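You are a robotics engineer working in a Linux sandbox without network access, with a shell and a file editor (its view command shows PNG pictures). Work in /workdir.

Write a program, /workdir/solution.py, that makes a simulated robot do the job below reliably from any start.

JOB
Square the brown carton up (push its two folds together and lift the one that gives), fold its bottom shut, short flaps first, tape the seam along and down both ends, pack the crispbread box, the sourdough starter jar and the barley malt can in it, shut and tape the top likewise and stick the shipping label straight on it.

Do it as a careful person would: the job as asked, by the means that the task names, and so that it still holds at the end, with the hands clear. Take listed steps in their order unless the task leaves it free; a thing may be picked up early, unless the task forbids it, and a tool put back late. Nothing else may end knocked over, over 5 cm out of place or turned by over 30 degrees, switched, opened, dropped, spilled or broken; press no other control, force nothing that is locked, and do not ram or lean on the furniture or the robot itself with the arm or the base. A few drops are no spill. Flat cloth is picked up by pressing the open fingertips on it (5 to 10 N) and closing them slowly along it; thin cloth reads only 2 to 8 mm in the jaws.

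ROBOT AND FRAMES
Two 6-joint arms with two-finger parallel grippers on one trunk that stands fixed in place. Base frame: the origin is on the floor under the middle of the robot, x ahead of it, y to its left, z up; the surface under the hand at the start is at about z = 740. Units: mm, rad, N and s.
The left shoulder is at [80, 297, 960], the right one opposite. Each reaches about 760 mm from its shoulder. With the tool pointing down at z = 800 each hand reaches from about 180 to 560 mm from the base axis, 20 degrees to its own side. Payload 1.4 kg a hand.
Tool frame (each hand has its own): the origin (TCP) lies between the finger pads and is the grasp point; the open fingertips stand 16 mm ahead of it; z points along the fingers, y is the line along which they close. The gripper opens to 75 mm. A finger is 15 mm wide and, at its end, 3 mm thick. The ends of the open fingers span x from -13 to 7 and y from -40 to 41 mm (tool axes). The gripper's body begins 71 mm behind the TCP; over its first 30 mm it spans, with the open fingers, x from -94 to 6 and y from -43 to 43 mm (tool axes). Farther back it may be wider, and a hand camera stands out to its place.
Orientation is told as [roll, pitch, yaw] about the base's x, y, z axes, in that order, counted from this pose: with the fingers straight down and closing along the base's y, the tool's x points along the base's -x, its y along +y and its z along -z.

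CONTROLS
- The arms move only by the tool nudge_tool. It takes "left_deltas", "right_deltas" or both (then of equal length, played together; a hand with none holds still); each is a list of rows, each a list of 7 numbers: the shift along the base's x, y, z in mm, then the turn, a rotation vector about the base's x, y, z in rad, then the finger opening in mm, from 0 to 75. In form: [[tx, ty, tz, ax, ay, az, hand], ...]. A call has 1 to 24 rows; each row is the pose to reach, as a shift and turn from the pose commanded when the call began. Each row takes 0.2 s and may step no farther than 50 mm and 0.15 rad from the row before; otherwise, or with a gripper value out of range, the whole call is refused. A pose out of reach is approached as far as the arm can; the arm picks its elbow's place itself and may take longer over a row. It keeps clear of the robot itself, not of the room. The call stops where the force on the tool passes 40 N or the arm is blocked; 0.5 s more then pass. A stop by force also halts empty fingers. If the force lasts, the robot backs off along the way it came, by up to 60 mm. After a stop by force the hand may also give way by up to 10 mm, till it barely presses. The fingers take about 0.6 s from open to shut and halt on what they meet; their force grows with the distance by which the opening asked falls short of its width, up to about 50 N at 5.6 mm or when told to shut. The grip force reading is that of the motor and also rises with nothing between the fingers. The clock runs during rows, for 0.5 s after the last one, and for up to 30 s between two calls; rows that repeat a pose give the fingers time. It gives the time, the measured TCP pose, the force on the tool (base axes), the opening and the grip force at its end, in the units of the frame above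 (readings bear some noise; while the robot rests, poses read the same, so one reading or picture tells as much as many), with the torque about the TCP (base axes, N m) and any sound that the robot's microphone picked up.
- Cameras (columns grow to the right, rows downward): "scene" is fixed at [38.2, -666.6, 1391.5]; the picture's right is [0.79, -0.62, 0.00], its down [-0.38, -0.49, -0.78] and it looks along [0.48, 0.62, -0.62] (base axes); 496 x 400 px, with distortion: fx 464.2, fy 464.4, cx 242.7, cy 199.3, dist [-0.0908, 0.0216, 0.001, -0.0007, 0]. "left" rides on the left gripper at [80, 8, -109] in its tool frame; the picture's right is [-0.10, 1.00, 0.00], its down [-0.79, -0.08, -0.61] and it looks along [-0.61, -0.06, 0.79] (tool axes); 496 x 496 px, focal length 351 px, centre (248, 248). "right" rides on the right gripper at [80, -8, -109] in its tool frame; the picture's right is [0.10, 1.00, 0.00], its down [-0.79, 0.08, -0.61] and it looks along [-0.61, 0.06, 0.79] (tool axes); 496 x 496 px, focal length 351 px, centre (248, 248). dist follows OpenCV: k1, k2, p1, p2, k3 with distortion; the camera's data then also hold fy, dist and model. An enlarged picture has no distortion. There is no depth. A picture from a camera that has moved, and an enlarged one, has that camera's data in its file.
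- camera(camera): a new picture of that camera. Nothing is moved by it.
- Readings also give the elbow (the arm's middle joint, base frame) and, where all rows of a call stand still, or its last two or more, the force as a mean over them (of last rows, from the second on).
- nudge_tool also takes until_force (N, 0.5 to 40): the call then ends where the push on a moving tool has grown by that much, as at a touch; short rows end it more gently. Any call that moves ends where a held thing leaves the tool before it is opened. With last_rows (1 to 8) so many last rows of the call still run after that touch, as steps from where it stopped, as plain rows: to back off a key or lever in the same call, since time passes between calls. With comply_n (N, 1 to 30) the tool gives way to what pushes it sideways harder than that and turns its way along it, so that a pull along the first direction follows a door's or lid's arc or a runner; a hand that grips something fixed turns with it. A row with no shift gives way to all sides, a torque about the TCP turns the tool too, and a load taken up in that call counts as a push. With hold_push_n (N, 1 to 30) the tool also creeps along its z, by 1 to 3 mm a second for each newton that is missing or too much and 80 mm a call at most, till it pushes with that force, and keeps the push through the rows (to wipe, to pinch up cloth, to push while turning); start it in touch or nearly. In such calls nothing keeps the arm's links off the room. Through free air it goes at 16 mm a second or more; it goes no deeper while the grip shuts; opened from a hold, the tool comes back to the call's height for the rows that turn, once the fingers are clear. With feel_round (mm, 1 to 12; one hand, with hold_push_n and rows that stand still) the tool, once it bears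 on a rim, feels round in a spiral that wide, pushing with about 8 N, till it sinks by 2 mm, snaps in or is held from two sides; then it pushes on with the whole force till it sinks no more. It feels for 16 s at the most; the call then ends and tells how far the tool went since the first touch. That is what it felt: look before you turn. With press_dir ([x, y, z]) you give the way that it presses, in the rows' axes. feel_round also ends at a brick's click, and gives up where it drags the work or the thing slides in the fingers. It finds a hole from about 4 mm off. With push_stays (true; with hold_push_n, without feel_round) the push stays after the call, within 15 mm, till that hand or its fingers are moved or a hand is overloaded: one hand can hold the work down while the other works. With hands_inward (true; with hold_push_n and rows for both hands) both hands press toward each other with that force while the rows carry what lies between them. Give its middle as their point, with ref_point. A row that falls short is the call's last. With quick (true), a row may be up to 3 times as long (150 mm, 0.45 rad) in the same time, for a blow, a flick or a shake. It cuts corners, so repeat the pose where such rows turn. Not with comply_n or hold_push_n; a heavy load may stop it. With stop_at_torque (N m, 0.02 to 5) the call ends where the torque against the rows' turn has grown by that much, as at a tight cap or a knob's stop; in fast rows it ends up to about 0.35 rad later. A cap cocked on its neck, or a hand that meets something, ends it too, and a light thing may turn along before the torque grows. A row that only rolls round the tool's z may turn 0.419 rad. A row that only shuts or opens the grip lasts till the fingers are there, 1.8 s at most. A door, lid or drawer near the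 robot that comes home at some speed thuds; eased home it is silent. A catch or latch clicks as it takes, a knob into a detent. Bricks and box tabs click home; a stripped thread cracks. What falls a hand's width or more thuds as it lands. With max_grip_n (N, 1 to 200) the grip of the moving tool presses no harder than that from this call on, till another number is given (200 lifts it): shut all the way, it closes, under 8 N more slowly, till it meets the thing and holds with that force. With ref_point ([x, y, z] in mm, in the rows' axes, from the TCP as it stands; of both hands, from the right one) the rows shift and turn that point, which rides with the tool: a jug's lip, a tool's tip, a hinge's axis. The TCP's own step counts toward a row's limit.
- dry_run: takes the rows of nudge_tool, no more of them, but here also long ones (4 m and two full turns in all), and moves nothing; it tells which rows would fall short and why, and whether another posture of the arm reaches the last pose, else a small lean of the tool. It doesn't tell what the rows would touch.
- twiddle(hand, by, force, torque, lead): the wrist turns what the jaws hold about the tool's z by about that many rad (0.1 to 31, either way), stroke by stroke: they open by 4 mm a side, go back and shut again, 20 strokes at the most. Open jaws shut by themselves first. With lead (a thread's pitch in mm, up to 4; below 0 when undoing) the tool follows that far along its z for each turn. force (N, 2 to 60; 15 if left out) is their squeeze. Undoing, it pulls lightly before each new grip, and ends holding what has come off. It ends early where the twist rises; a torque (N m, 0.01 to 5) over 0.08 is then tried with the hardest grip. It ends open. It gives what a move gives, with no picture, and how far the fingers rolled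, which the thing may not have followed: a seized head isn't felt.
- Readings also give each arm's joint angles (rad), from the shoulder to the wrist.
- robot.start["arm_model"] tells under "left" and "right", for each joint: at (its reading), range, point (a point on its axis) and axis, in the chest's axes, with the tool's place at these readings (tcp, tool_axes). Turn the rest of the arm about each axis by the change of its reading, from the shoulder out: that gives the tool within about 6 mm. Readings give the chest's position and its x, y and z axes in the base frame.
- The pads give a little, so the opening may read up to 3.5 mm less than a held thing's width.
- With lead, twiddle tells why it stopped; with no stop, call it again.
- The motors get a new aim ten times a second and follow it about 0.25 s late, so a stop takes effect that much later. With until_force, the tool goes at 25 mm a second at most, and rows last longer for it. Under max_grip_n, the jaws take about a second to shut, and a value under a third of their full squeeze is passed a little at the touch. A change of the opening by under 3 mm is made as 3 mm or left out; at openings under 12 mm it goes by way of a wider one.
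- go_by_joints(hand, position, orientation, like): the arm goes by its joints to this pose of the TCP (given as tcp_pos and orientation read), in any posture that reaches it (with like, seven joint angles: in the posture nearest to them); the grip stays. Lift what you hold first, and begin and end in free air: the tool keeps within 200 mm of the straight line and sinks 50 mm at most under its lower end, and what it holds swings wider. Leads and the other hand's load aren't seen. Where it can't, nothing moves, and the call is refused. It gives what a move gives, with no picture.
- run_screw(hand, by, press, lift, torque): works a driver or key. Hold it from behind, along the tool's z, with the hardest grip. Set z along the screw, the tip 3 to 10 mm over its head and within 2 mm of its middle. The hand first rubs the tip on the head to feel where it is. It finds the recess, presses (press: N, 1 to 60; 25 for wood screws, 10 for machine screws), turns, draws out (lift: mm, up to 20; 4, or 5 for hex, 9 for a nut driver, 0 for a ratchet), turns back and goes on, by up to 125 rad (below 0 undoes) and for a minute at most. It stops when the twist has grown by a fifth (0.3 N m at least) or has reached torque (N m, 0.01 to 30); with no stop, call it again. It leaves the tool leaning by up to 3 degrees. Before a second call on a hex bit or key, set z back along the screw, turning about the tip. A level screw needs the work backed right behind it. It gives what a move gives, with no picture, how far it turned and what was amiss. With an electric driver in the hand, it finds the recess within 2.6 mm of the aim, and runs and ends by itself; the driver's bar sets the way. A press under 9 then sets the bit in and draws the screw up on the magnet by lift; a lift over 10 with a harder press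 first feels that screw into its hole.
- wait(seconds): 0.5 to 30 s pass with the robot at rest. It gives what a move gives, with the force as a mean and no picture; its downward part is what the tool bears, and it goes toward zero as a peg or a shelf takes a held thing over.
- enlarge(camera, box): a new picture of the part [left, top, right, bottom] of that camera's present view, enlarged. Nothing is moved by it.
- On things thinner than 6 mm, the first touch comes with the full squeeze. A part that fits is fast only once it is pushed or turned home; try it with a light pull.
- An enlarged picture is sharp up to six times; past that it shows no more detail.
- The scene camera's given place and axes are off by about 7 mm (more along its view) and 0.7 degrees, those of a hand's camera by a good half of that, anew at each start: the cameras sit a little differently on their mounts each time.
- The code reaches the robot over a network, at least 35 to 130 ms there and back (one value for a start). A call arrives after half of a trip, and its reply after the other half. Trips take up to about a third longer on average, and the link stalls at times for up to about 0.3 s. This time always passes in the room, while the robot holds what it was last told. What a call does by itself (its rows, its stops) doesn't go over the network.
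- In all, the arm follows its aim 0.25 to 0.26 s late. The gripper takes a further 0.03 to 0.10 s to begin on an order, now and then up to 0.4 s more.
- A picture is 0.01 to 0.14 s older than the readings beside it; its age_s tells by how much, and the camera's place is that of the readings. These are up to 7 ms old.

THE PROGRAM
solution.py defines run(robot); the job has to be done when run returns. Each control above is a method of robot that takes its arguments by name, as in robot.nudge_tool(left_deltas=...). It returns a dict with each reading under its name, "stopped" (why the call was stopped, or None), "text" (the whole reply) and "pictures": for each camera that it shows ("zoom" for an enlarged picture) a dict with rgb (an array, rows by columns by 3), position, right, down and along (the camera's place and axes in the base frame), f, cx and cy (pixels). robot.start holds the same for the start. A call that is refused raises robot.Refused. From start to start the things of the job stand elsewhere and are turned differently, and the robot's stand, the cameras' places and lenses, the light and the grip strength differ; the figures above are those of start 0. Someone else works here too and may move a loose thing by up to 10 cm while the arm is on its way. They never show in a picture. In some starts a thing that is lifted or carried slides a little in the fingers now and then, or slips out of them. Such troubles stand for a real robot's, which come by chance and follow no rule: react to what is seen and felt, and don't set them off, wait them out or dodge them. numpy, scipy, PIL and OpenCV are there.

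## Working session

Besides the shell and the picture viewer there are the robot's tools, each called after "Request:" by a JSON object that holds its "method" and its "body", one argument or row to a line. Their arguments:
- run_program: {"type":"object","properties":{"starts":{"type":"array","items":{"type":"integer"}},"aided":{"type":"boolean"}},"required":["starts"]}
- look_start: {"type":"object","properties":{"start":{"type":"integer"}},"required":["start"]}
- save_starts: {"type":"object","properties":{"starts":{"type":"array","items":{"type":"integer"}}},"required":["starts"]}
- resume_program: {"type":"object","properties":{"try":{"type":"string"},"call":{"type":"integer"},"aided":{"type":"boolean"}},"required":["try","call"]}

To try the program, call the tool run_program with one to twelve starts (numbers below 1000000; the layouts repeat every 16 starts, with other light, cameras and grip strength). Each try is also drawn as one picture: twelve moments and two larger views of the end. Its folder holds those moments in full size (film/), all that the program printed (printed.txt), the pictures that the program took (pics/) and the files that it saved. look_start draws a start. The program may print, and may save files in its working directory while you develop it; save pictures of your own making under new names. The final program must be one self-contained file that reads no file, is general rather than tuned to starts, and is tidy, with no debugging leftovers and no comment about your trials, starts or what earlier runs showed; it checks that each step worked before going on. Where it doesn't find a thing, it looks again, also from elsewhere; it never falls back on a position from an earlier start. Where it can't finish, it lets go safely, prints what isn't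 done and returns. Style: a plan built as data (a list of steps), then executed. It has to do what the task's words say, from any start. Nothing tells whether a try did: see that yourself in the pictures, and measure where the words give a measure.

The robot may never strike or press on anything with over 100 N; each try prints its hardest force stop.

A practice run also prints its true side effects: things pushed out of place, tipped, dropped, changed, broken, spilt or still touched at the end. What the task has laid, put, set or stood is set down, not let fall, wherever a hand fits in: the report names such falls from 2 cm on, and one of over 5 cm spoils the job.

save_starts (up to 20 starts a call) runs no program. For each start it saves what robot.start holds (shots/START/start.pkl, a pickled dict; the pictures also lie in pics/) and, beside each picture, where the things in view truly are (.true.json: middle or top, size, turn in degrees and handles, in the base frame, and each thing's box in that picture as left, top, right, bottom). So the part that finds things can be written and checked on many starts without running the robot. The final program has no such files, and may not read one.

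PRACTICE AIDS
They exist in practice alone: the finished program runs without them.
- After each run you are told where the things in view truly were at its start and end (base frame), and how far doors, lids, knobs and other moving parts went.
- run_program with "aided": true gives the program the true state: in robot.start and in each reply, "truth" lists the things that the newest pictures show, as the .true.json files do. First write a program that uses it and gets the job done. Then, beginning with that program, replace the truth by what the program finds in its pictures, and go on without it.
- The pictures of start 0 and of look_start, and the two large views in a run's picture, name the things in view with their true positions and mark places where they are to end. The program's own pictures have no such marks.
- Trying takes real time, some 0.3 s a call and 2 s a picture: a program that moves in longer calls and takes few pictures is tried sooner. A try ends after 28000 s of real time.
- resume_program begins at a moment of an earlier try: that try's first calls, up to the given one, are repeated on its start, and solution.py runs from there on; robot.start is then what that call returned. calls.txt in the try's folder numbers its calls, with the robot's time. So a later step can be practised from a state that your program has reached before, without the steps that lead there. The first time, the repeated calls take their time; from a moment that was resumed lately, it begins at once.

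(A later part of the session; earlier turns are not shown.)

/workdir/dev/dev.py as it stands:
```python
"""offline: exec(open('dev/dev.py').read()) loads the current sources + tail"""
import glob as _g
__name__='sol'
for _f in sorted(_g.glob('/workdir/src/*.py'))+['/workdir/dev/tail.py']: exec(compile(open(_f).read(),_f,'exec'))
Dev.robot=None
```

```bash
cd /workdir; for s in 39 61 24 25; do echo $s $(stat -c '%y' runs/104_start$s/step0.pkl runs/104_start$s/step10.pkl runs/104_start$s/step21.pkl runs/104_start$s/log.txt | cut -c12-19); grep "== step" runs/104_start$s/log.txt | tail -1; done; cat dev/tail.py | head -150; grep -c "ignored" runs/10[1-4]*/log.txt
```

```text
39 18:31:27 18:46:22 19:02:35 19:04:26
== step 23 after call 554 clock 1007.6 real 1979 END
61 18:31:27 18:46:56 19:10:14 19:10:14
== step 21 after call 570 clock 997.4 real 2327 press the label down
24 18:31:25 18:46:16 19:02:00 19:04:00
== step 23 after call 569 clock 1000.2 real 1956 END
25 18:31:25 18:46:19 19:03:08 19:05:04
== step 23 after call 593 clock 1026.5 real 2019 END


# ================================================================ DEV ONLY
import pickle, sys, time, glob, os, traceback
np.set_printoptions(precision=1, suppress=True, linewidth=170)
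sys.modules.setdefault(__name__, sys.modules.get(__name__) or type(sys)(__name__))
class Dev:
    trace = False; least = (9,); n = 0; truth = {}; seen = set(); log = []; t0 = time.time(); arms = None
def f1(v): return '[' + ' '.join('%.1f' % x for x in np.ravel(v)) + ']'
def note(r):
    Dev.seen = set()
    for t in r.get('truth') or []:
        k = t['name'].replace('brown carton ', ''); Dev.truth[k] = t; Dev.seen.add(k)
_call = Arms.call
def call(self, control, **kw):
    Dev.arms = self
    r = _call(self, control, **kw); Dev.n += 1; note(r)
    if Dev.trace and control == 'nudge_tool':
        T = true_carton(); tips = [T[0].inv()(self.tip(h)) for h in HANDS] if T else []
        print(f'[{Dev.n}]', ' '.join(f'{h[0]} {f1(self.tip(h))} Fy {self.force(h)[1]:.1f}' for h in HANDS), '| on', *map(f1, tips), 'fold %.0f' % T[1] if T else '', 'ex%s ey%s' % tuple((100 * T[0].R[:, k]).round().astype(int) for k in (0, 1)) if T else '')
    for l in r['text'].split('\n'):
        if control not in ('camera', 'enlarge') and l.strip() and not l.startswith(('clock', 'left_', 'right_', 'chest', 'right joints allow', 'left joints allow', 'truth', 'stops so')): print(f'  [{Dev.n}] >>', l[:170])
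    return r
Arms.call = call
_rows = Arms.rows_for
def rows_for(self, steps):
    for h in HANDS:
        rooms = [self.joints(h, s[h].pose) for s in steps if h in s]
        if rooms: q, r = min(rooms, key=lambda a: a[1]); Dev.least = min(Dev.least, (r, h[0], int(np.argmin(np.minimum(q - JOINT_RANGE[:, 0], JOINT_RANGE[:, 1] - q))) + 1 if np.min(np.minimum(q - JOINT_RANGE[:, 0], JOINT_RANGE[:, 1] - q)) < r + 1e-6 else 0))
        if rooms and min(r for _, r in rooms) < 0.0: q, r = min(rooms, key=lambda a: a[1]); print(f'  !! {h} room {r:.2f} q', ' '.join('%.2f' % x for x in q))
    return _rows(self, steps)
Arms.rows_for = rows_for
class Pick(pickle.Pickler):
    def reducer_override(self, o):
        return NotImplemented
    def persistent_id(self, o):
        if isinstance(o, type) and o.__name__ in globals() and globals()[o.__name__] is o and o.__module__ == __name__: return o.__name__
        if Dev.arms is not None and o is Dev.arms.robot: return 'ROBOT'
class Unpick(pickle.Unpickler):
    def persistent_load(self, k): return Dev.robot if k == 'ROBOT' else globals()[k]
def dump(o, path):
    with open(path, 'wb') as f: Pick(f).dump(o)
def undump(path):
    return Unpick(open(path, 'rb')).load()
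def view_state(self):
    d = dict(self.__dict__); d['maps'] = {}; d['rgb'] = np.round(self.rgb - 4).clip(0, 255).astype(np.uint8); return d
def view_set(self, d):
    self.__dict__.update(d); self.rgb = self.rgb.astype(np.float32) + 4
View.__getstate__ = view_state; View.__setstate__ = view_set
def show(tag='', hands=HANDS):
    a = Dev.arms
    for h in hands:
        m = a.pose(h); g = a.aim(h)
        print(f"[{Dev.n}] {tag} {h[0]} tip={f1(m(TIP))} e={f1(m.p - g.p)} eR={f1(np.degrees(rotvec(m.R @ g.R.T)))} F={f1(a.force(h))} gap={a.opening(h)}")
def true_carton():
    t = Dev.truth; k = [k for k in ('back wall', 'left wall', 'right wall') if k in Dev.seen]
    if not k: return None
    ey = -unit(t[k[0]]['axis']); ex = None
    for f, sg in (('back bottom flap', 1), ('front bottom flap', -1), ('back top flap', -1), ('front top flap', 1)):
        if f in Dev.seen: ex = sg * unit(t[f]['axis'])
    if ex is None: return None
    ex = unit(ex - ey * (ex @ ey)); R = np.column_stack([ex, ey, np.cross(ex, ey)])
    a = t[k[0]]['now'] if k[0] != 'back wall' else 180 - t[k[0]]['now']
    off = {'back wall': vec(75 * cos(a), 0, 75 * sin(a) + 1.75), 'left wall': vec(-110 - 1.75 * sin(a), 0, 1.75 * cos(a)), 'right wall': vec(110 + 1.75 * sin(a), 0, -1.75 * cos(a))}[k[0]]
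    return Pose(vec(*t[k[0]]['centre']) - R @ off, R), a
def box(tag=''):
    t = Dev.truth; T = true_carton()
    s = ' '.join(f"{''.join(w[0] for w in k.split())}={t[k]['now']:.0f}{'' if k in Dev.seen else '?'}" for k in sorted(t) if 'now' in t[k] and 'flap' in k and abs(t[k]['now']) > 3)
    print(f"[{Dev.n}] {tag} true", (f"{f1(T[0].p)} ex{(T[0].R[:,0]*100).round().astype(int)} ey{(T[0].R[:,1]*100).round().astype(int)} yaw {T[0].yaw:.1f} fold {T[1]:.0f}" if T else '-'), s)
def true_of(name):
    for k, t in Dev.truth.items():
        if name in k and 'goal' not in k and 'centre' in t: return f"{t['centre']} y{t.get('yaw')} t{t.get('tilt')}{'' if k in Dev.seen else '(old)'}"
def draw(thing, views, errors):
    out = []
    for v in views:
        im = np.ascontiguousarray((v.rgb - 4).clip(0, 255).astype(np.uint8)); e = v.eye(errors)
        for th in (thing if isinstance(thing, list) else [thing]):
            o = Outline(v, e, th.parts(), 4.0)
            for p in o.uv:
                if 0 <= p[0] < im.shape[1] and 0 <= p[1] < im.shape[0]: cv2.circle(im, (int(p[0]), int(p[1])), 1, (0, 255, 0), -1)
        s = 496 / max(im.shape[:2]); im = cv2.resize(im, None, fx=s, fy=s); c = np.zeros((496, 496, 3), np.uint8); c[:im.shape[0], :im.shape[1]] = im[:496, :496]; out.append(c)
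    return out
def sheet(ims, path='/workdir/tmp/a.png', cols=4, scale=1.0):
    cols = min(cols, len(ims)); ims = ims + [0 * ims[0]] * (-len(ims) % cols)
    W = np.vstack([np.hstack(ims[i:i + cols]) for i in range(0, len(ims), cols)])
    cv2.imwrite(path, cv2.resize(W, None, fx=scale, fy=scale, interpolation=cv2.INTER_AREA)[:, :, ::-1])
def begin(robot):
    sys.stdout = open('log.txt', 'w', buffering=1); Dev.robot = robot; Dev.t0 = time.time(); note(robot.start)
Dev.split = False; Dev.sheets = True; Dev.mock = False
def truth_line(th):
    if th.name == 'carton':
        T = true_carton(); s = f"carton {f1(th.pose.p)} yaw {th.pose.yaw:.1f} fold {th.fold:.0f} flaps {th.flaps.round().astype(int).tolist()}"
        if T: s += f" | err {f1(th.pose.p - T[0].p)} {np.degrees(th.pose.gap_to(T[0])[1]):.1f}deg fold {T[1]:.0f} " + ' '.join(f"{''.join(w[0] for w in k.split()[:2])}={t['now']:.0f}{'' if k in Dev.seen else '?'}" for k, t in sorted(Dev.truth.items()) if 'now' in t and 'flap' in k and abs(t['now']) > 3)
        return s
    k = {'tape gun': 'red tape gun', 'label feeder': 'shipping label'}.get(th.name, th.name); t = Dev.truth.get(k)
    return f"{th.name} {f1(th.pose.p)} yaw {th.pose.yaw:.1f}" + (f" | err {f1(th.pose.p - t['centre'])} yaw {t.get('yaw')} tilt {t.get('tilt')}{'' if k in Dev.seen else ' (old)'}" if t else '')
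_measure = Bench.measure
def measure(self, thing, views, *a, **k):
    r = _measure(self, thing, views, *a, **k)
    print(f'[{Dev.n}] see', (truth_line(r) + f' m={r.match:.2f} moved {r.pose.gap_to(thing.pose)[0]:.0f}') if r else f'{thing.name} NOT FOUND; expected ' + truth_line(thing))
    if thing.name == 'carton' and self.packed and Dev.truth and self.carton.upper_flaps.max() < 20 and not Dev.mock: goods(self)
    if Dev.sheets: sheet(draw(r or thing, views, self.arms.errors), f'see{Dev.n:03d}.jpg', scale=0.8)
    for h, th in self.held.items():
        if th.name in Dev.seen: print('   held', truth_line(th.moved(self.arms.pose(h) * th.pose)), 'my tilt %.0f' % np.degrees(np.arccos((self.arms.pose(h) * th.pose).R[2, 2])))
    return r
Bench.measure = measure
_find = Bench.find
def find(self, thing, views):
    r = _find(self, thing, views)
    if not Dev.mock and (r is None or r.match < 0.6):
        print(f'[{Dev.n}] find', thing.name, r and 'm=%.2f' % r.match); self.arms.reply = {a: b for a, b in self.arms.reply.items() if a != 'pictures'}
        dump((self, thing, views), f'find{Dev.n:03d}_{thing.name.split()[-1]}.pkl')
    return r
Bench.find = find
_lih = Bench.look_in_hand
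def look_in_hand(self, hand, cameras):
    before = self.held[hand].pose; fit = self.eyes.fit; got = []
    def spy(thing, views, *a, **k): r = fit(thing, views, *a, **k); got.append((r, thing, views)); return r
    self.eyes.fit = spy
    try: r = _lih(self, hand, cameras)
    finally: del self.eyes.fit
    w = r.moved(self.arms.pose(hand) * r.pose); ms = [round(g[0].match, 2) if g[0] else 0 for g in got]; got = got[int(np.argmax(ms))]; print('   fits', ms)
    print(f'[{Dev.n}] in {hand}', truth_line(w), 'my tilt %.1f' % np.degrees(np.arccos(w.pose.R[2, 2])), 'grip at', f1(r.pose.inv().p), 'change', f1(r.pose.p - before.p), f1(np.degrees(rotvec(r.pose.R @ before.R.T))), 'm=%.2f doubt %s' % (got[0].match, f1(got[0].doubt)) if got[0] else 'NOT FOUND', 'gap', self.arms.opening(hand))
    if Dev.sheets: sheet(draw(w, got[2], self.arms.errors), f'see{Dev.n:03d}.jpg', scale=0.8)
    return r
Bench.look_in_hand = look_in_hand
_run = Arms.run
def run_stages(self, *stages, **k):
    contact = any(norm(w.force) > 0 for s in stages for w in s.values())
    if Dev.split and contact and len(stages) > 1:
        for s in stages: _run(self, s, **k); show('', list(s)); box(true_of('tape gun') if 'left' in s and self.load['left'].weight > 4 else '')
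    else:
        try: _run(self, *stages, **k)
        finally:
            if not Dev.mock and (contact or Dev.split or len(stages) < 4): show('', [h for h in HANDS if any(h in s for s in stages)])
Arms.run = run_stages
def refresh(bench):
    for proto in (GUN, FEEDER, *GOODS):
        for th in [*bench.things.values(), *bench.held.values()]:
            if th.name == proto.name and np.allclose(th.high, proto.high) and th.period == proto.period: th.__dict__.update(proto.__dict__, pose=th.pose)
    if not hasattr(bench, 'landings'): bench.landings = []
    bench.eyes.things = bench.things; bench.lost = {}
    if not hasattr(bench.arms, 'most_grip'): bench.arms.most_grip = dict.fromkeys(HANDS, 200)
    if not hasattr(bench, 'homes'):
        bench.homes = {GUN.name: bench.gun_home}; bench.lost = set(); bench.packed = set(bench.packed); bench.sights = []; bench.landing = None
def dev_plan(robot, resume=None, stop=99, plan=None, first=None):
    """resume=(run, pickle name); first = plan index to begin at"""
    begin(robot); plan = list(plan or PLAN); first = first or 0
    if resume:
        bench, Dev.n, Dev.truth = undump(glob.glob(f'/workdir/runs/{resume[0]}*/step{resume[1]}.pkl')[0]); Dev.arms = bench.arms
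runs/101_start16/log.txt:0
runs/101_start17/log.txt:0
runs/102_start23/log.txt:0
runs/102_start43/log.txt:0
runs/102_start44/log.txt:0
runs/102_start45/log.txt:0
runs/103_start23/log.txt:0
runs/104_start24/log.txt:0
runs/104_start25/log.txt:0
runs/104_start39/log.txt:0
runs/104_start61/log.txt:0
```

```bash
cd /workdir; dev/build; python3 dev/dry.py 4; cp -r src src_105
```

```text
2713 lines
dry 4 calls 522 pictures 138 sim s 866 cpu 26
   least room step 0 0.05 l J4
   least room step 4 0.11 r J4
   least room step 21 0.10 l J4
```

Request:
{"method": "run_program", "body": {
  "starts": [18,19,20,22,42,59,46,31],
  "aided": true
}}

```text
start 18: the program ran to its end; ended at 1023 s after 569 calls; force stops 0; side effects: none; picture: runs/105_start18/film.png
truly, at the start (base frame, mm): crispbread box middle [320.0, 155.0, 773.0], turned -69.0 degrees; brown carton inside top [438.0, 64.0, 818.0], turned -100.0 degrees; sourdough starter jar middle [389.0, -239.0, 776.0], turned 128.0 degrees; barley malt can middle [314.0, -437.0, 775.0], turned -77.0 degrees; shipping label middle [560.0, 319.0, 815.0], turned -61.0 degrees; brown carton left bottom flap middle [404.0, 105.0, 748.0], turned to 0.0 degrees (shut 90.0, open 0.0); brown carton front bottom flap middle [395.0, 71.0, 742.0], turned to 0.0 degrees (shut 90.0, open 0.0); brown carton left wall middle [488.0, 91.0, 748.0], turned to 2.0 degrees (shut 90.0, open 0.0); brown carton back bottom flap middle [370.0, -77.0, 751.0], turned to 0.0 degrees (shut 90.0, open 0.0); brown carton right bottom flap middle [368.0, -112.0, 744.0], turned to -0.0 degrees (shut 90.0, open 0.0); brown carton left top flap middle [572.0, 77.0, 748.0], turned to 0.0 degrees (shut 90.0, open 0.0);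 brown carton back wall middle [457.0, -92.0, 751.0], turned to 178.0 degrees (shut 90.0, open 0.0); brown carton front top flap middle [570.0, 41.0, 742.0], turned to 0.0 degrees (shut 90.0, open 0.0); brown carton right wall middle [451.0, -126.0, 744.0], turned to 2.0 degrees (shut 90.0, open 0.0); label feeder middle [582.0, 332.0, 777.0], turned -61.0 degrees; bakery door lever middle [138.0, 536.0, 1021.0], turned to -0.0 degrees (shut 0.0, open 40.0)
truly, at the end (base frame, mm): brown carton middle [412.0, 98.0, 792.0], turned 32.0 degrees; shipping label middle [438.0, 66.0, 845.0], turned -58.0 degrees; bakery door lever middle [138.0, 536.0, 1021.0], turned to -0.0 degrees (shut 0.0, open 40.0); brown carton front top flap middle [432.0, 66.0, 843.0], turned to 90.2 degrees (shut 90.0, open 0.0); brown carton left wall middle [360.0, -25.0, 792.0], turned to 87.5 degrees (shut 90.0, open 0.0); brown carton left top flap middle [391.0, -3.0, 837.0], turned to 93.6 degrees (shut 90.0, open 0.0); label feeder middle [582.0, 332.0, 777.0], turned -61.0 degrees; brown carton right top flap middle [518.0, 72.0, 839.0], turned to 89.9 degrees (shut 90.0, open 0.0); brown carton back top flap middle [478.0, 3.0, 843.0], turned to 90.1 degrees (shut 90.0, open 0.0); brown carton right wall middle [550.0, 93.0, 792.0], turned to 87.5 degrees (shut 90.0, open 0.0); brown carton back wall middle [498.0, -29.0, 792.0], turned to 92.5 degrees (shut 90.0, open 0.0); bakery door middle [-150.0, 536.0, 999.0], turned to 0.0 degrees (shut 0.0, open 100.0); red tape gun middle [606.0, -418.0, 769.0], turned 9.0 degrees
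truly, parts that move: brown carton left bottom flap turns from 90 (shut) to 0 (open) degrees: 0 at the start, 0 to 172 on the way, 91.5 at the end; brown carton front bottom flap turns from 90 (shut) to 0 (open) degrees: 0 at the start, -1.5 to 90.5 on the way, 90 at the end; brown carton left wall turns from 90 (shut) to 0 (open) degrees: 2 at the start, 2 to 135 on the way, 87.5 at the end; brown carton back bottom flap turns from 90 (shut) to 0 (open) degrees: 0 at the start, -1.5 to 90.4 on the way, 90 at the end; brown carton right bottom flap turns from 90 (shut) to 0 (open) degrees: -0 at the start, -0 to 172 on the way, 89.7 at the end; brown carton left top flap turns from 90 (shut) to 0 (open) degrees: 0 at the start, 0 to 172 on the way, 93.6 at the end; brown carton back wall turns from 90 (shut) to 0 (open) degrees: 178 at the start, 45 to 178 on the way, 92.5 at the end; brown carton front top flap turns from 90 (shut) to 0 (open) degrees: 0 at the start, -1.2 to 90.4 on the way, 90.2 at the end

start 19: the program ran to its end; ended at 1046 s after 625 calls; force stops 0; side effects: none; picture: runs/105_start19/film.png
truly, at the start (base frame, mm): brown carton middle [447.0, 54.0, 742.0], turned -78.0 degrees; crispbread box middle [525.0, 353.0, 773.0], turned 63.0 degrees; brown carton inside top [404.0, 44.0, 818.0], turned -78.0 degrees; sourdough starter jar middle [387.0, -283.0, 776.0], turned -125.0 degrees; barley malt can middle [420.0, -404.0, 775.0], turned -34.0 degrees; shipping label middle [682.0, 290.0, 815.0], turned -84.0 degrees; brown carton back bottom flap middle [393.0, -112.0, 751.0], turned to 0.0 degrees (shut 90.0, open 0.0); brown carton right bottom flap middle [404.0, -145.0, 744.0], turned to -0.0 degrees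 (shut 90.0, open 0.0); brown carton front bottom flap middle [361.0, 34.0, 742.0], turned to 0.0 degrees (shut 90.0, open 0.0); brown carton back wall middle [480.0, -93.0, 751.0], turned to 178.0 degrees (shut 90.0, open 0.0); brown carton left bottom flap middle [357.0, 70.0, 748.0], turned to 0.0 degrees (shut 90.0, open 0.0); brown carton right wall middle [487.0, -127.0, 744.0], turned to 2.0 degrees (shut 90.0, open 0.0); brown carton left wall middle [440.0, 88.0, 748.0], turned to 2.0 degrees (shut 90.0, open 0.0); brown carton back top flap middle [566.0, -74.0, 751.0], turned to 0.0 degrees (shut 90.0, open 0.0); brown carton left top flap middle [523.0, 106.0, 748.0], turned to 0.0 degrees (shut 90.0, open 0.0); brown carton front top flap middle [534.0, 73.0, 742.0], turned to 0.0 degrees (shut 90.0, open 0.0)
truly, at the end (base frame, mm): brown carton middle [411.0, 96.0, 792.0], turned 32.0 degrees; shipping label middle [682.0, 290.0, 815.0], turned -84.0 degrees; red tape gun middle [676.0, -437.0, 769.0], turned 12.0 degrees; bakery door lever middle [189.0, 536.0, 1021.0], turned to -0.0 degrees (shut 0.0, open 40.0); brown carton front top flap middle [431.0, 63.0, 843.0], turned to 90.3 degrees (shut 90.0, open 0.0); brown carton left top flap middle [391.0, -6.0, 837.0], turned to 93.0 degrees (shut 90.0, open 0.0); bakery door middle [-100.0, 536.0, 999.0], turned to 0.0 degrees (shut 0.0, open 100.0); linen cloth middle [669.0, -830.0, 901.0], its own corners [[894.0, -972.0, 901.0], [876.0, -673.0, 901.0], [454.0, -694.0, 903.0], [472.0, -993.0, 901.0]], 100% lying open; brown carton right top flap middle [518.0, 70.0, 839.0], turned to 90.0 degrees (shut 90.0, open 0.0); brown carton left wall middle [360.0, -27.0, 792.0], turned to 87.5 degrees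 (shut 90.0, open 0.0); brown carton back top flap middle [478.0, 1.0, 843.0], turned to 90.3 degrees (shut 90.0, open 0.0); brown carton right wall middle [549.0, 91.0, 792.0], turned to 87.5 degrees (shut 90.0, open 0.0); brown carton back wall middle [498.0, -31.0, 792.0], turned to 92.5 degrees (shut 90.0, open 0.0)
truly, parts that move: brown carton back bottom flap turns from 90 (shut) to 0 (open) degrees: 0 at the start, -1.2 to 90.4 on the way, 90 at the end; brown carton right bottom flap turns from 90 (shut) to 0 (open) degrees: -0 at the start, -0 to 172 on the way, 89.7 at the end; brown carton front bottom flap turns from 90 (shut) to 0 (open) degrees: 0 at the start, -1.5 to 90.5 on the way, 90 at the end; brown carton back wall turns from 90 (shut) to 0 (open) degrees: 178 at the start, 45 to 178 on the way, 92.5 at the end; brown carton left bottom flap turns from 90 (shut) to 0 (open) degrees: 0 at the start, 0 to 172 on the way, 89.7 at the end; brown carton right wall turns from 90 (shut) to 0 (open) degrees: 2 at the start, 2 to 135 on the way, 87.5 at the end; brown carton left wall turns from 90 (shut) to 0 (open) degrees: 2 at the start, 2 to 135 on the way, 87.5 at the end; brown carton back top flap turns from 90 (shut) to 0 (open) degrees: 0 at the start, -0.9 to 90.3 on the way, 90.3 at the end

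start 20: the program ran to its end; ended at 1002 s after 578 calls; force stops 0; side effects: none; picture: runs/105_start20/film.png
truly, at the start (base frame, mm): brown carton middle [445.0, 75.0, 742.0], turned -90.0 degrees; crispbread box middle [374.0, 374.0, 773.0], turned -178.0 degrees; brown carton inside top [400.0, 75.0, 818.0], turned -90.0 degrees; sourdough starter jar middle [333.0, -216.0, 776.0], turned -179.0 degrees; barley malt can middle [304.0, -420.0, 775.0], turned 76.0 degrees; shipping label middle [520.0, 345.0, 815.0], turned -90.0 degrees; brown carton left bottom flap middle [360.0, 110.0, 748.0], turned to 0.0 degrees (shut 90.0, open 0.0); brown carton back bottom flap middle [356.0, -75.0, 751.0], turned to 0.0 degrees (shut 90.0, open 0.0); brown carton front bottom flap middle [356.0, 75.0, 742.0], turned to 0.0 degrees (shut 90.0, open 0.0); brown carton left wall middle [445.0, 110.0, 748.0], turned to 2.0 degrees (shut 90.0, open 0.0); brown carton back wall middle [445.0, -75.0, 751.0], turned to 178.0 degrees (shut 90.0, open 0.0); brown carton right wall middle [445.0, -110.0, 744.0], turned to 2.0 degrees (shut 90.0, open 0.0); brown carton left top flap middle [530.0, 110.0, 748.0], turned to 0.0 degrees (shut 90.0, open 0.0); brown carton front top flap middle [534.0, 75.0, 742.0], turned to 0.0 degrees (shut 90.0, open 0.0); label feeder middle [546.0, 345.0, 777.0], turned -90.0 degrees; brown carton back top flap middle [534.0, -75.0, 751.0], turned to 0.0 degrees (shut 90.0, open 0.0)
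truly, at the end (base frame, mm): brown carton middle [407.0, 99.0, 792.0], turned 33.0 degrees; shipping label middle [435.0, 66.0, 845.0], turned -57.0 degrees; bakery door lever middle [139.0, 586.0, 1021.0], turned to -0.0 degrees (shut 0.0, open 40.0); brown carton front top flap middle [428.0, 67.0, 843.0], turned to 90.2 degrees (shut 90.0, open 0.0); brown carton left wall middle [357.0, -24.0, 792.0], turned to 87.4 degrees (shut 90.0, open 0.0); label feeder middle [546.0, 345.0, 777.0], turned -90.0 degrees; brown carton left top flap middle [388.0, -3.0, 837.0], turned to 93.6 degrees (shut 90.0, open 0.0); brown carton right top flap middle [514.0, 74.0, 839.0], turned to 89.9 degrees (shut 90.0, open 0.0); brown carton back top flap middle [475.0, 5.0, 843.0], turned to 90.1 degrees (shut 90.0, open 0.0); brown carton right wall middle [546.0, 96.0, 792.0], turned to 87.4 degrees (shut 90.0, open 0.0); red tape gun middle [588.0, -335.0, 769.0], turned 10.0 degrees; brown carton back wall middle [496.0, -27.0, 792.0], turned to 92.6 degrees (shut 90.0, open 0.0)
truly, parts that move: brown carton left bottom flap turns from 90 (shut) to 0 (open) degrees: 0 at the start, 0 to 172 on the way, 90.7 at the end; brown carton back bottom flap turns from 90 (shut) to 0 (open) degrees: 0 at the start, -1.5 to 90.4 on the way, 90 at the end; brown carton front bottom flap turns from 90 (shut) to 0 (open) degrees: 0 at the start, -1.5 to 90.4 on the way, 90 at the end; brown carton left wall turns from 90 (shut) to 0 (open) degrees: 2 at the start, 2 to 135 on the way, 87.4 at the end; brown carton back wall turns from 90 (shut) to 0 (open) degrees: 178 at the start, 45 to 178 on the way, 92.6 at the end; brown carton right wall turns from 90 (shut) to 0 (open) degrees: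 2 at the start, 2 to 135 on the way, 87.4 at the end; brown carton left top flap turns from 90 (shut) to 0 (open) degrees: 0 at the start, 0 to 172 on the way, 93.6 at the end; brown carton front top flap turns from 90 (shut) to 0 (open) degrees: 0 at the start, -1.1 to 90.4 on the way, 90.2 at the end

start 22: the program ran to its end; ended at 311 s after 181 calls; force stops 0; side effects: none; picture: runs/105_start22/film.png
truly, at the start (base frame, mm): brown carton middle [466.0, -57.0, 742.0], turned -73.0 degrees; crispbread box middle [521.0, 134.0, 773.0], turned 13.0 degrees; brown carton inside top [423.0, -70.0, 818.0], turned -73.0 degrees; sourdough starter jar middle [394.0, -393.0, 776.0], turned -170.0 degrees; barley malt can middle [493.0, -347.0, 775.0], turned -90.0 degrees; shipping label middle [527.0, 293.0, 815.0], turned -90.0 degrees; brown carton left bottom flap middle [374.0, -49.0, 748.0], turned to 0.0 degrees (shut 90.0, open 0.0); brown carton left wall middle [455.0, -23.0, 748.0], turned to 2.0 degrees (shut 90.0, open 0.0); brown carton front bottom flap middle [381.0, -83.0, 742.0], turned to 0.0 degrees (shut 90.0, open 0.0); brown carton left top flap middle [536.0, 2.0, 748.0], turned to 0.0 degrees (shut 90.0, open 0.0); brown carton front top flap middle [551.0, -30.0, 742.0], turned to 0.0 degrees (shut 90.0, open 0.0); label feeder middle [553.0, 293.0, 777.0], turned -90.0 degrees; brown carton right bottom flap middle [440.0, -259.0, 744.0], turned to -0.0 degrees (shut 90.0, open 0.0); brown carton back bottom flap middle [426.0, -226.0, 751.0], turned to 0.0 degrees (shut 90.0, open 0.0); bakery door lever middle [239.0, 486.0, 1021.0], turned to -0.0 degrees (shut 0.0, open 40.0); brown carton back wall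 middle [511.0, -200.0, 751.0], turned to 178.0 degrees (shut 90.0, open 0.0)
truly, at the end (base frame, mm): brown carton middle [411.0, 93.0, 866.0], turned -150.0 degrees; sourdough starter jar middle [394.0, -393.0, 776.0], turned -170.0 degrees; barley malt can middle [473.0, -441.0, 775.0], turned -90.0 degrees; brown carton back bottom flap middle [467.0, -17.0, 940.0], turned to 53.1 degrees (shut 90.0, open 0.0); brown carton right bottom flap middle [384.0, -13.0, 910.0], turned to 95.1 degrees (shut 90.0, open 0.0); bakery door lever middle [239.0, 486.0, 1021.0], turned to -0.0 degrees (shut 0.0, open 40.0); brown carton back wall middle [482.0, -43.0, 866.0], turned to 92.6 degrees (shut 90.0, open 0.0); brown carton front bottom flap middle [426.0, 67.0, 941.0], turned to 51.1 degrees (shut 90.0, open 0.0); brown carton right wall middle [350.0, -31.0, 866.0], turned to 87.4 degrees (shut 90.0, open 0.0); brown carton left bottom flap middle [510.0, 63.0, 910.0], turned to 95.0 degrees (shut 90.0, open 0.0); brown carton back top flap middle [482.0, -43.0, 778.0], turned to 0.4 degrees (shut 90.0, open 0.0); brown carton right top flap middle [350.0, -31.0, 782.0], turned to -0.0 degrees (shut 90.0, open 0.0); brown carton front top flap middle [412.0, 92.0, 778.0], turned to 1.8 degrees (shut 90.0, open 0.0); bakery door middle [-50.0, 486.0, 999.0], turned to 0.0 degrees (shut 0.0, open 100.0)
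truly, parts that move: brown carton left bottom flap turns from 90 (shut) to 0 (open) degrees: 0 at the start, 0 to 172 on the way, 95 at the end; brown carton left wall turns from 90 (shut) to 0 (open) degrees: 2 at the start, 2 to 135 on the way, 87.4 at the end; brown carton front bottom flap turns from 90 (shut) to 0 (open) degrees: 0 at the start, -1.5 to 90.4 on the way, 51.1 at the end; brown carton left top flap turns from 90 (shut) to 0 (open) degrees: 0 at the start, 0 to 1.5 on the way, 1.2 at the end; brown carton front top flap turns from 90 (shut) to 0 (open) degrees: 0 at the start, -3.5 to 1.8 on the way, 1.8 at the end; brown carton right bottom flap turns from 90 (shut) to 0 (open) degrees: -0 at the start, -0 to 172 on the way, 95.1 at the end; brown carton back bottom flap turns from 90 (shut) to 0 (open) degrees: 0 at the start, -1.5 to 90.5 on the way, 53.1 at the end; bakery door lever turns from 0 (shut) to 40 (open) degrees: -0 at the start, -0 to -0 on the way, -0 at the end

start 42: the program ran to its end; ended at 1198 s after 633 calls; force stops 1, the hardest at 40 N; side effects: none; picture: runs/105_start42/film.png
truly, at the start (base frame, mm): brown carton middle [497.0, 163.0, 742.0], turned 6.0 degrees; crispbread box middle [433.0, 344.0, 773.0], turned 110.0 degrees; brown carton inside top [501.0, 119.0, 818.0], turned 6.0 degrees; sourdough starter jar middle [494.0, -193.0, 776.0], turned 125.0 degrees; barley malt can middle [506.0, -285.0, 775.0], turned -123.0 degrees; shipping label middle [620.0, 385.0, 815.0], turned -89.0 degrees; brown carton left top flap middle [454.0, 244.0, 748.0], turned to 0.0 degrees (shut 90.0, open 0.0); brown carton left wall middle [462.0, 160.0, 748.0], turned to 2.0 degrees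 (shut 90.0, open 0.0); brown carton front top flap middle [488.0, 252.0, 742.0], turned to 0.0 degrees (shut 90.0, open 0.0); brown carton left bottom flap middle [470.0, 75.0, 748.0], turned to 0.0 degrees (shut 90.0, open 0.0); brown carton front bottom flap middle [506.0, 75.0, 742.0], turned to 0.0 degrees (shut 90.0, open 0.0); brown carton back top flap middle [637.0, 267.0, 751.0], turned to 0.0 degrees (shut 90.0, open 0.0); brown carton back wall middle [646.0, 178.0, 751.0], turned to 178.0 degrees (shut 90.0, open 0.0); brown carton back bottom flap middle [655.0, 90.0, 751.0], turned to 0.0 degrees (shut 90.0, open 0.0); label feeder middle [646.0, 385.0, 777.0], turned -89.0 degrees; bakery door lever middle [239.0, 636.0, 1021.0], turned to -0.0 degrees (shut 0.0, open 40.0)
truly, at the end (base frame, mm): brown carton middle [410.0, 97.0, 792.0], turned 31.0 degrees; shipping label middle [435.0, 62.0, 845.0], turned -58.0 degrees; bakery door lever middle [239.0, 636.0, 1021.0], turned to -0.0 degrees (shut 0.0, open 40.0); brown carton front top flap middle [430.0, 64.0, 843.0], turned to 90.2 degrees (shut 90.0, open 0.0); brown carton left wall middle [357.0, -26.0, 792.0], turned to 87.5 degrees (shut 90.0, open 0.0); brown carton left top flap middle [389.0, -4.0, 836.0], turned to 94.8 degrees (shut 90.0, open 0.0); brown carton front bottom flap middle [430.0, 64.0, 742.0], turned to 90.0 degrees (shut 90.0, open 0.0); brown carton right top flap middle [516.0, 70.0, 839.0], turned to 89.9 degrees (shut 90.0, open 0.0); brown carton back top flap middle [476.0, 2.0, 843.0], turned to 89.9 degrees (shut 90.0, open 0.0); bakery door middle [-50.0, 636.0, 999.0], turned to 0.0 degrees (shut 0.0, open 100.0); brown carton right wall middle [548.0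, 91.0, 792.0], turned to 87.5 degrees (shut 90.0, open 0.0); brown carton back wall middle [495.0, -31.0, 792.0], turned to 92.5 degrees (shut 90.0, open 0.0)
truly, parts that move: brown carton left top flap turns from 90 (shut) to 0 (open) degrees: 0 at the start, -0.3 to 172 on the way, 94.8 at the end; brown carton left wall turns from 90 (shut) to 0 (open) degrees: 2 at the start, 2 to 135 on the way, 87.5 at the end; brown carton front top flap turns from 90 (shut) to 0 (open) degrees: 0 at the start, -2.7 to 90.4 on the way, 90.2 at the end; brown carton left bottom flap turns from 90 (shut) to 0 (open) degrees: 0 at the start, 0 to 172 on the way, 90.8 at the end; brown carton front bottom flap turns from 90 (shut) to 0 (open) degrees: 0 at the start, -1.5 to 90.4 on the way, 90 at the end; brown carton back top flap turns from 90 (shut) to 0 (open) degrees: 0 at the start, -0.1 to 90.3 on the way, 89.9 at the end; brown carton back wall turns from 90 (shut) to 0 (open) degrees: 178 at the start, 45 to 178 on the way, 92.5 at the end; brown carton back bottom flap turns from 90 (shut) to 0 (open) degrees: 0 at the start, -1.5 to 90.4 on the way, 90 at the end

start 59: the program ran to its end; ended at 1039 s after 568 calls; force stops 1, the hardest at 40 N; side effects: none; picture: runs/105_start59/film.png
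truly, at the start (base frame, mm): brown carton middle [469.0, 126.0, 742.0], turned -26.0 degrees; crispbread box middle [379.0, 398.0, 773.0], turned -132.0 degrees; brown carton inside top [449.0, 86.0, 818.0], turned -26.0 degrees; sourdough starter jar middle [426.0, -380.0, 776.0], turned -8.0 degrees; barley malt can middle [475.0, -271.0, 775.0], turned -49.0 degrees; shipping label middle [526.0, 392.0, 815.0], turned -113.0 degrees; bakery door lever middle [188.0, 636.0, 1021.0], turned to -0.0 degrees (shut 0.0, open 40.0); bakery door middle [-100.0, 636.0, 999.0], turned to 0.0 degrees (shut 0.0, open 100.0); label feeder middle [550.0, 382.0, 777.0], turned -113.0 degrees; brown carton left top flap middle [475.0, 217.0, 748.0], turned to 0.0 degrees (shut 90.0, open 0.0)
truly, at the end (base frame, mm): brown carton middle [411.0, 97.0, 792.0], turned 32.0 degrees; shipping label middle [443.0, 65.0, 845.0], turned -57.0 degrees; bakery door lever middle [188.0, 636.0, 1021.0], turned to -0.0 degrees (shut 0.0, open 40.0); brown carton front top flap middle [432.0, 64.0, 843.0], turned to 90.2 degrees (shut 90.0, open 0.0); brown carton left wall middle [360.0, -26.0, 792.0], turned to 87.5 degrees (shut 90.0, open 0.0); label feeder middle [550.0, 382.0, 777.0], turned -113.0 degrees; brown carton left top flap middle [392.0, -5.0, 836.0], turned to 94.6 degrees (shut 90.0, open 0.0); brown carton right top flap middle [518.0, 71.0, 839.0], turned to 89.9 degrees (shut 90.0, open 0.0); brown carton back top flap middle [478.0, 2.0, 843.0], turned to 90.0 degrees (shut 90.0, open 0.0); brown carton right wall middle [550.0, 93.0, 792.0], turned to 87.5 degrees (shut 90.0, open 0.0); brown carton back wall middle [499.0, -30.0, 792.0], turned to 92.5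 degrees (shut 90.0, open 0.0)
truly, parts that move: bakery door lever turns from 0 (shut) to 40 (open) degrees: -0 at the start, -0 to -0 on the way, -0 at the end; bakery door turns from 0 (shut) to 100 (open) degrees: 0 at the start, 0 to 0 on the way, 0 at the end; brown carton left top flap turns from 90 (shut) to 0 (open) degrees: 0 at the start, 0 to 172 on the way, 94.6 at the end; brown carton left wall turns from 90 (shut) to 0 (open) degrees: 2 at the start, 2 to 135 on the way, 87.5 at the end; brown carton front top flap turns from 90 (shut) to 0 (open) degrees: 0 at the start, -3.1 to 90.4 on the way, 90.2 at the end; brown carton left bottom flap turns from 90 (shut) to 0 (open) degrees: 0 at the start, 0 to 172 on the way, 90.8 at the end; brown carton front bottom flap turns from 90 (shut) to 0 (open) degrees: 0.1 at the start, -0.4 to 90.4 on the way, 90 at the end; brown carton back top flap turns from 90 (shut) to 0 (open) degrees: 0 at the start, -0.5 to 90.3 on the way, 90 at the end

start 46: the program ran to its end; ended at 1021 s after 570 calls; force stops 0; side effects: none; picture: runs/105_start46/film.png
truly, at the start (base frame, mm): brown carton middle [458.0, -85.0, 742.0], turned -20.0 degrees; crispbread box middle [396.0, 181.0, 773.0], turned -168.0 degrees; brown carton inside top [443.0, -127.0, 818.0], turned -20.0 degrees; sourdough starter jar middle [423.0, -490.0, 776.0], turned -91.0 degrees; barley malt can middle [426.0, -266.0, 775.0], turned 50.0 degrees; shipping label middle [610.0, 327.0, 815.0], turned -98.0 degrees; bakery door lever middle [189.0, 536.0, 1021.0], turned to -0.0 degrees (shut 0.0, open 40.0); brown carton left bottom flap middle [396.0, -153.0, 748.0], turned to 0.0 degrees (shut 90.0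, open 0.0); brown carton front bottom flap middle [428.0, -168.0, 742.0], turned to 0.0 degrees (shut 90.0, open 0.0); brown carton left wall middle [425.0, -73.0, 748.0], turned to 2.0 degrees (shut 90.0, open 0.0); brown carton back bottom flap middle [569.0, -219.0, 751.0], turned to 0.0 degrees (shut 90.0, open 0.0); brown carton left top flap middle [454.0, 7.0, 748.0], turned to 0.0 degrees (shut 90.0, open 0.0); brown carton front top flap middle [488.0, -1.0, 742.0], turned to 0.0 degrees (shut 90.0, open 0.0); brown carton back wall middle [599.0, -136.0, 751.0], turned to 178.0 degrees (shut 90.0, open 0.0); bakery door middle [-100.0, 536.0, 999.0], turned to 0.0 degrees (shut 0.0, open 100.0); label feeder middle [636.0, 324.0, 777.0], turned -98.0 degrees
truly, at the end (base frame, mm): brown carton middle [408.0, 100.0, 792.0], turned 33.0 degrees; shipping label middle [434.0, 67.0, 845.0], turned -58.0 degrees; bakery door lever middle [189.0, 536.0, 1021.0], turned to -0.0 degrees (shut 0.0, open 40.0); brown carton front top flap middle [428.0, 68.0, 843.0], turned to 90.2 degrees (shut 90.0, open 0.0); brown carton left wall middle [358.0, -23.0, 792.0], turned to 87.4 degrees (shut 90.0, open 0.0); brown carton left top flap middle [389.0, -1.0, 837.0], turned to 93.4 degrees (shut 90.0, open 0.0); brown carton right top flap middle [515.0, 76.0, 839.0], turned to 89.9 degrees (shut 90.0, open 0.0); bakery door middle [-100.0, 536.0, 999.0], turned to 0.0 degrees (shut 0.0, open 100.0); brown carton back top flap middle [476.0, 7.0, 843.0], turned to 90.0 degrees (shut 90.0, open 0.0); brown carton right wall middle [546.0, 98.0, 792.0], turned to 87.4 degrees (shut 90.0, open 0.0); brown carton back wall middle [496.0, -25.0, 792.0], turned to 92.6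 degrees (shut 90.0, open 0.0); label feeder middle [636.0, 324.0, 777.0], turned -98.0 degrees
truly, parts that move: bakery door lever turns from 0 (shut) to 40 (open) degrees: -0 at the start, -0 to -0 on the way, -0 at the end; brown carton left bottom flap turns from 90 (shut) to 0 (open) degrees: 0 at the start, 0 to 172 on the way, 99.2 at the end; brown carton front bottom flap turns from 90 (shut) to 0 (open) degrees: 0 at the start, -1.5 to 90.7 on the way, 90 at the end; brown carton left wall turns from 90 (shut) to 0 (open) degrees: 2 at the start, 2 to 135 on the way, 87.4 at the end; brown carton back bottom flap turns from 90 (shut) to 0 (open) degrees: 0 at the start, -1.5 to 90.7 on the way, 90 at the end; brown carton left top flap turns from 90 (shut) to 0 (open) degrees: 0 at the start, 0 to 172 on the way, 93.4 at the end; brown carton front top flap turns from 90 (shut) to 0 (open) degrees: 0 at the start, -1.3 to 90.4 on the way, 90.2 at the end; brown carton back wall turns from 90 (shut) to 0 (open) degrees: 178 at the start, 45 to 178 on the way, 92.6 at the end

start 31: the program ran to its end; ended at 1049 s after 589 calls; force stops 0; side effects: none; picture: runs/105_start31/film.png
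truly, at the start (base frame, mm): crispbread box middle [445.0, 465.0, 773.0], turned 142.0 degrees; brown carton inside top [437.0, 174.0, 818.0], turned -83.0 degrees; sourdough starter jar middle [436.0, -206.0, 776.0], turned -59.0 degrees; barley malt can middle [430.0, -399.0, 775.0], turned -1.0 degrees; shipping label middle [552.0, 446.0, 815.0], turned -100.0 degrees; brown carton left bottom flap middle [392.0, 204.0, 748.0], turned to 0.0 degrees (shut 90.0, open 0.0); brown carton front bottom flap middle [393.0, 168.0, 742.0], turned to 0.0 degrees (shut 90.0, open 0.0); brown carton back bottom flap middle [410.0, 20.0, 751.0], turned to 0.0 degrees (shut 90.0, open 0.0); brown carton right bottom flap middle [418.0, -15.0, 744.0], turned to -0.0 degrees (shut 90.0, open 0.0); brown carton left wall middle [477.0, 214.0, 748.0], turned to 2.0 degrees (shut 90.0, open 0.0); brown carton back wall middle [498.0, 30.0, 751.0], turned to 178.0 degrees (shut 90.0, open 0.0); brown carton left top flap middle [561.0, 224.0, 748.0], turned to 0.0 degrees (shut 90.0, open 0.0); brown carton front top flap middle [569.0, 189.0, 742.0], turned to 0.0 degrees (shut 90.0, open 0.0); label feeder middle [577.0, 442.0, 777.0], turned -100.0 degrees; brown carton back top flap middle [587.0, 40.0, 751.0], turned to 0.0 degrees (shut 90.0, open 0.0); bakery door lever middle [238.0, 636.0, 1021.0], turned to -0.0 degrees (shut 0.0, open 40.0)
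truly, at the end (base frame, mm): brown carton middle [408.0, 98.0, 792.0], turned 32.0 degrees; shipping label middle [434.0, 63.0, 845.0], turned -58.0 degrees; bakery door lever middle [238.0, 636.0, 1021.0], turned to -0.0 degrees (shut 0.0, open 40.0); brown carton front top flap middle [428.0, 66.0, 843.0], turned to 90.2 degrees (shut 90.0, open 0.0); brown carton left wall middle [357.0, -25.0, 792.0], turned to 87.4 degrees (shut 90.0, open 0.0); brown carton left top flap middle [389.0, -3.0, 836.0], turned to 94.4 degrees (shut 90.0, open 0.0); brown carton front bottom flap middle [428.0, 66.0, 742.0], turned to 90.0 degrees (shut 90.0, open 0.0); brown carton right top flap middle [515.0, 73.0, 839.0], turned to 89.9 degrees (shut 90.0, open 0.0); label feeder middle [577.0, 442.0, 777.0], turned -100.0 degrees; brown carton back top flap middle [475.0, 4.0, 843.0], turned to 90.0 degrees (shut 90.0, open 0.0); bakery door middle [-50.0, 636.0, 999.0], turned to 0.0 degrees (shut 0.0, open 100.0); brown carton right wall middle [546.0, 95.0, 792.0], turned to 87.4 degrees (shut 90.0, open 0.0); brown carton back wall middle [496.0, -28.0, 792.0], turned to 92.6 degrees (shut 90.0, open 0.0)
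truly, parts that move: brown carton left bottom flap turns from 90 (shut) to 0 (open) degrees: 0 at the start, 0 to 172 on the way, 91.4 at the end; brown carton front bottom flap turns from 90 (shut) to 0 (open) degrees: 0 at the start, -1.5 to 90.5 on the way, 90 at the end; brown carton back bottom flap turns from 90 (shut) to 0 (open) degrees: 0 at the start, -1.5 to 90.4 on the way, 90 at the end; brown carton right bottom flap turns from 90 (shut) to 0 (open) degrees: -0 at the start, -0 to 172 on the way, 89.9 at the end; brown carton left wall turns from 90 (shut) to 0 (open) degrees: 2 at the start, 2 to 135 on the way, 87.4 at the end; brown carton back wall turns from 90 (shut) to 0 (open) degrees: 178 at the start, 45 to 178 on the way, 92.6 at the end; brown carton left top flap turns from 90 (shut) to 0 (open) degrees: 0 at the start, 0 to 172 on the way, 94.4 at the end; brown carton front top flap turns from 90 (shut) to 0 (open) degrees: 0 at the start, -0.9 to 90.4 on the way, 90.2 at the end
```

```bash
cd /workdir; dev/brief 105 | grep -v "goods\|before step\|== step 0" | cut -c1-260
```

```text
#### 105_start18
[26] find crispbread box m=0.58
[28] find barley malt can m=0.57
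== step 23 after call 569 clock 1023.2 real 1811 END
[568] see shipping label [438.2 64.4 844.9] yaw 32.5 | err [0.2 -1.6 -0.1] yaw -58.0 tilt 0 m=0.73 moved 3
#### 105_start19
[25] find label feeder m=0.54
[27] find sourdough starter jar m=0.60
[162] in right tape gun [489.8 -146.1 1070.3] yaw -2.2 | err [5.8 -56.1 -2.7] yaw 31.0 tilt 106 my tilt 89.1 grip at [-110.5 -18.3 -5.1] change [0.0 0.0 0.0] [0.0 0.0 0.0] NOT FOUND gap 21.7
TROUBLE 7 Trouble('the fingers have missed the tape gun') hand_over:2075 < fetch_gun:2112
   recovered; held {'right': 'tape gun'} packed set()
TROUBLE 9 Trouble('the tape gun is not back in its place') put_gun_back:2102
   recovered; held {} packed set()
TROUBLE 18 Trouble('the tape gun is not back in its place') put_gun_back:2102
   recovered; held {} packed {'crispbread box', 'barley malt can', 'sourdough starter jar'}
TROUBLE 18 Trouble('the tape gun is not back in its place') put_gun_back:2102
   recovered; held {} packed {'crispbread box', 'barley malt can', 'sourdough starter jar'}
TROUBLE 18 Trouble('the tape gun is not back in its place') put_gun_back:2102
== step 99 after call 625 clock 1045.7 real 1773 END FAILED
#### 105_start20
[296] see sourdough starter jar NOT FOUND; expected sourdough starter jar [371.8 -339.4 776.0] yaw -15.0 | err [0.8 -0.4 0.0] yaw -178.0 tilt 0
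[296] find sourdough starter jar None
TROUBLE 13 Trouble('there is no room for the fingers at the barley malt can') take:1503 < pack:2277
   recovered; held {} packed {'sourdough starter jar'}
== step 23 after call 578 clock 1002.2 real 1761 END
[577] see shipping label [436.2 63.9 844.9] yaw 32.4 | err [1.2 -2.1 -0.1] yaw -57.0 tilt 0 m=0.79 moved 2
#### 105_start22
TROUBLE 7 Trouble('the right hand cannot reach [ 576. -518.  809.]') stages:646 < go:1330 < take:1495 < pick_gun:2080 < fetch_gun:2111
   recovered; held {} packed set()
TROUBLE 7 Trouble('the right hand cannot reach [ 576. -518.  809.]') stages:646 < go:1330 < take:1495 < pick_gun:2080 < fetch_gun:2111
   recovered; held {} packed set()
TROUBLE 7 Trouble('the right hand cannot reach [ 576. -518.  809.]') stages:646 < go:1330 < take:1495 < pick_gun:2080 < fetch_gun:2111
== step 99 after call 181 clock 310.6 real 509 END FAILED
#### 105_start31
  [288] >> stopped in row 3 (right hand): the held thing left the tool; the commanded pose is now the measured one
TROUBLE 12 Trouble('stopped in row 3 (right hand): the held thing left the tool') after_stop:494 < run:477 < run_stages:2623 < lift:1286 < pack:2278
Could not pack the jar: stopped in row 3 (right hand): the held thing left the tool.
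   recovered; held {} packed set()
  [332] >> stopped in row 5 (right hand): the held thing left the tool; the commanded pose is now the measured one
TROUBLE 13 Trouble('stopped in row 5 (right hand): the held thing left the tool') after_stop:494 < run:477 < run_stages:2623 < go:1331 < approach:1649 < pack:2284
Could not pack the can: stopped in row 5 (right hand): the held thing left the tool.
[346] find barley malt can m=0.49
   recovered; held {} packed {'sourdough starter jar'}
== step 23 after call 589 clock 1048.9 real 1824 END
[588] see shipping label [435.8 62.0 844.9] yaw 31.9 | err [1.8 -1.0 -0.1] yaw -58.0 tilt 0 m=0.82 moved 1
#### 105_start42
[324] see sourdough starter jar NOT FOUND; expected sourdough starter jar [506.2 -326.0 776.0] yaw 30.0 | err [2.2 -0.0 0.0] yaw 125.0 tilt 0
[324] find sourdough starter jar None
  [570] >> stopped in row 3 (left hand): the force on the tool passed its limit at 40 N (the readings are from after the stop); the commanded pose is now the measured one
TROUBLE 21 Trouble('stopped in row 3 (left hand): the force on the tool passed its limit at 40 N (the readings are from after the stop)') after_stop:494 < run:477 < run_stages:2623 < press_label:2393
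Could not press the label down: stopped in row 3 (left hand): the force on the tool passed its limit at 40 N (the readings are from after the stop).
   recovered; held {} packed {'crispbread box', 'sourdough starter jar', 'barley malt can'}
== step 23 after call 633 clock 1197.6 real 1989 END
[632] see shipping label [436.2 62.4 844.9] yaw 31.7 | err [1.2 0.4 -0.1] yaw -58.0 tilt 0 m=0.67 moved 2
#### 105_start46
== step 23 after call 570 clock 1020.7 real 1743 END
[569] see shipping label [433.7 67.5 844.9] yaw 31.8 | err [-0.3 0.5 -0.1] yaw -58.0 tilt 0 m=0.78 moved 2
#### 105_start59
[26] find crispbread box m=0.58
[27] find sourdough starter jar m=0.56
  [515] >> stopped in row 1 (left hand): the force on the tool passed its limit at 40 N (the readings are from after the stop); the commanded pose is now the measured one
TROUBLE 20 Trouble('stopped in row 1 (left hand): the force on the tool passed its limit at 40 N (the readings are from after the stop)') after_stop:494 < run:477 < run_stages:2623 < grip:505 < take_l
Could not lay the label on the carton: stopped in row 1 (left hand): the force on the tool passed its limit at 40 N (the readings are from after the stop).
   recovered; held {'left': 'shipping label'} packed {'sourdough starter jar', 'barley malt can', 'crispbread box'}
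== step 23 after call 568 clock 1038.8 real 1769 END
[567] see shipping label [442.4 64.6 844.9] yaw 33.0 | err [-0.6 -0.4 -0.1] yaw -57.0 tilt 0 m=0.71 moved 8
```

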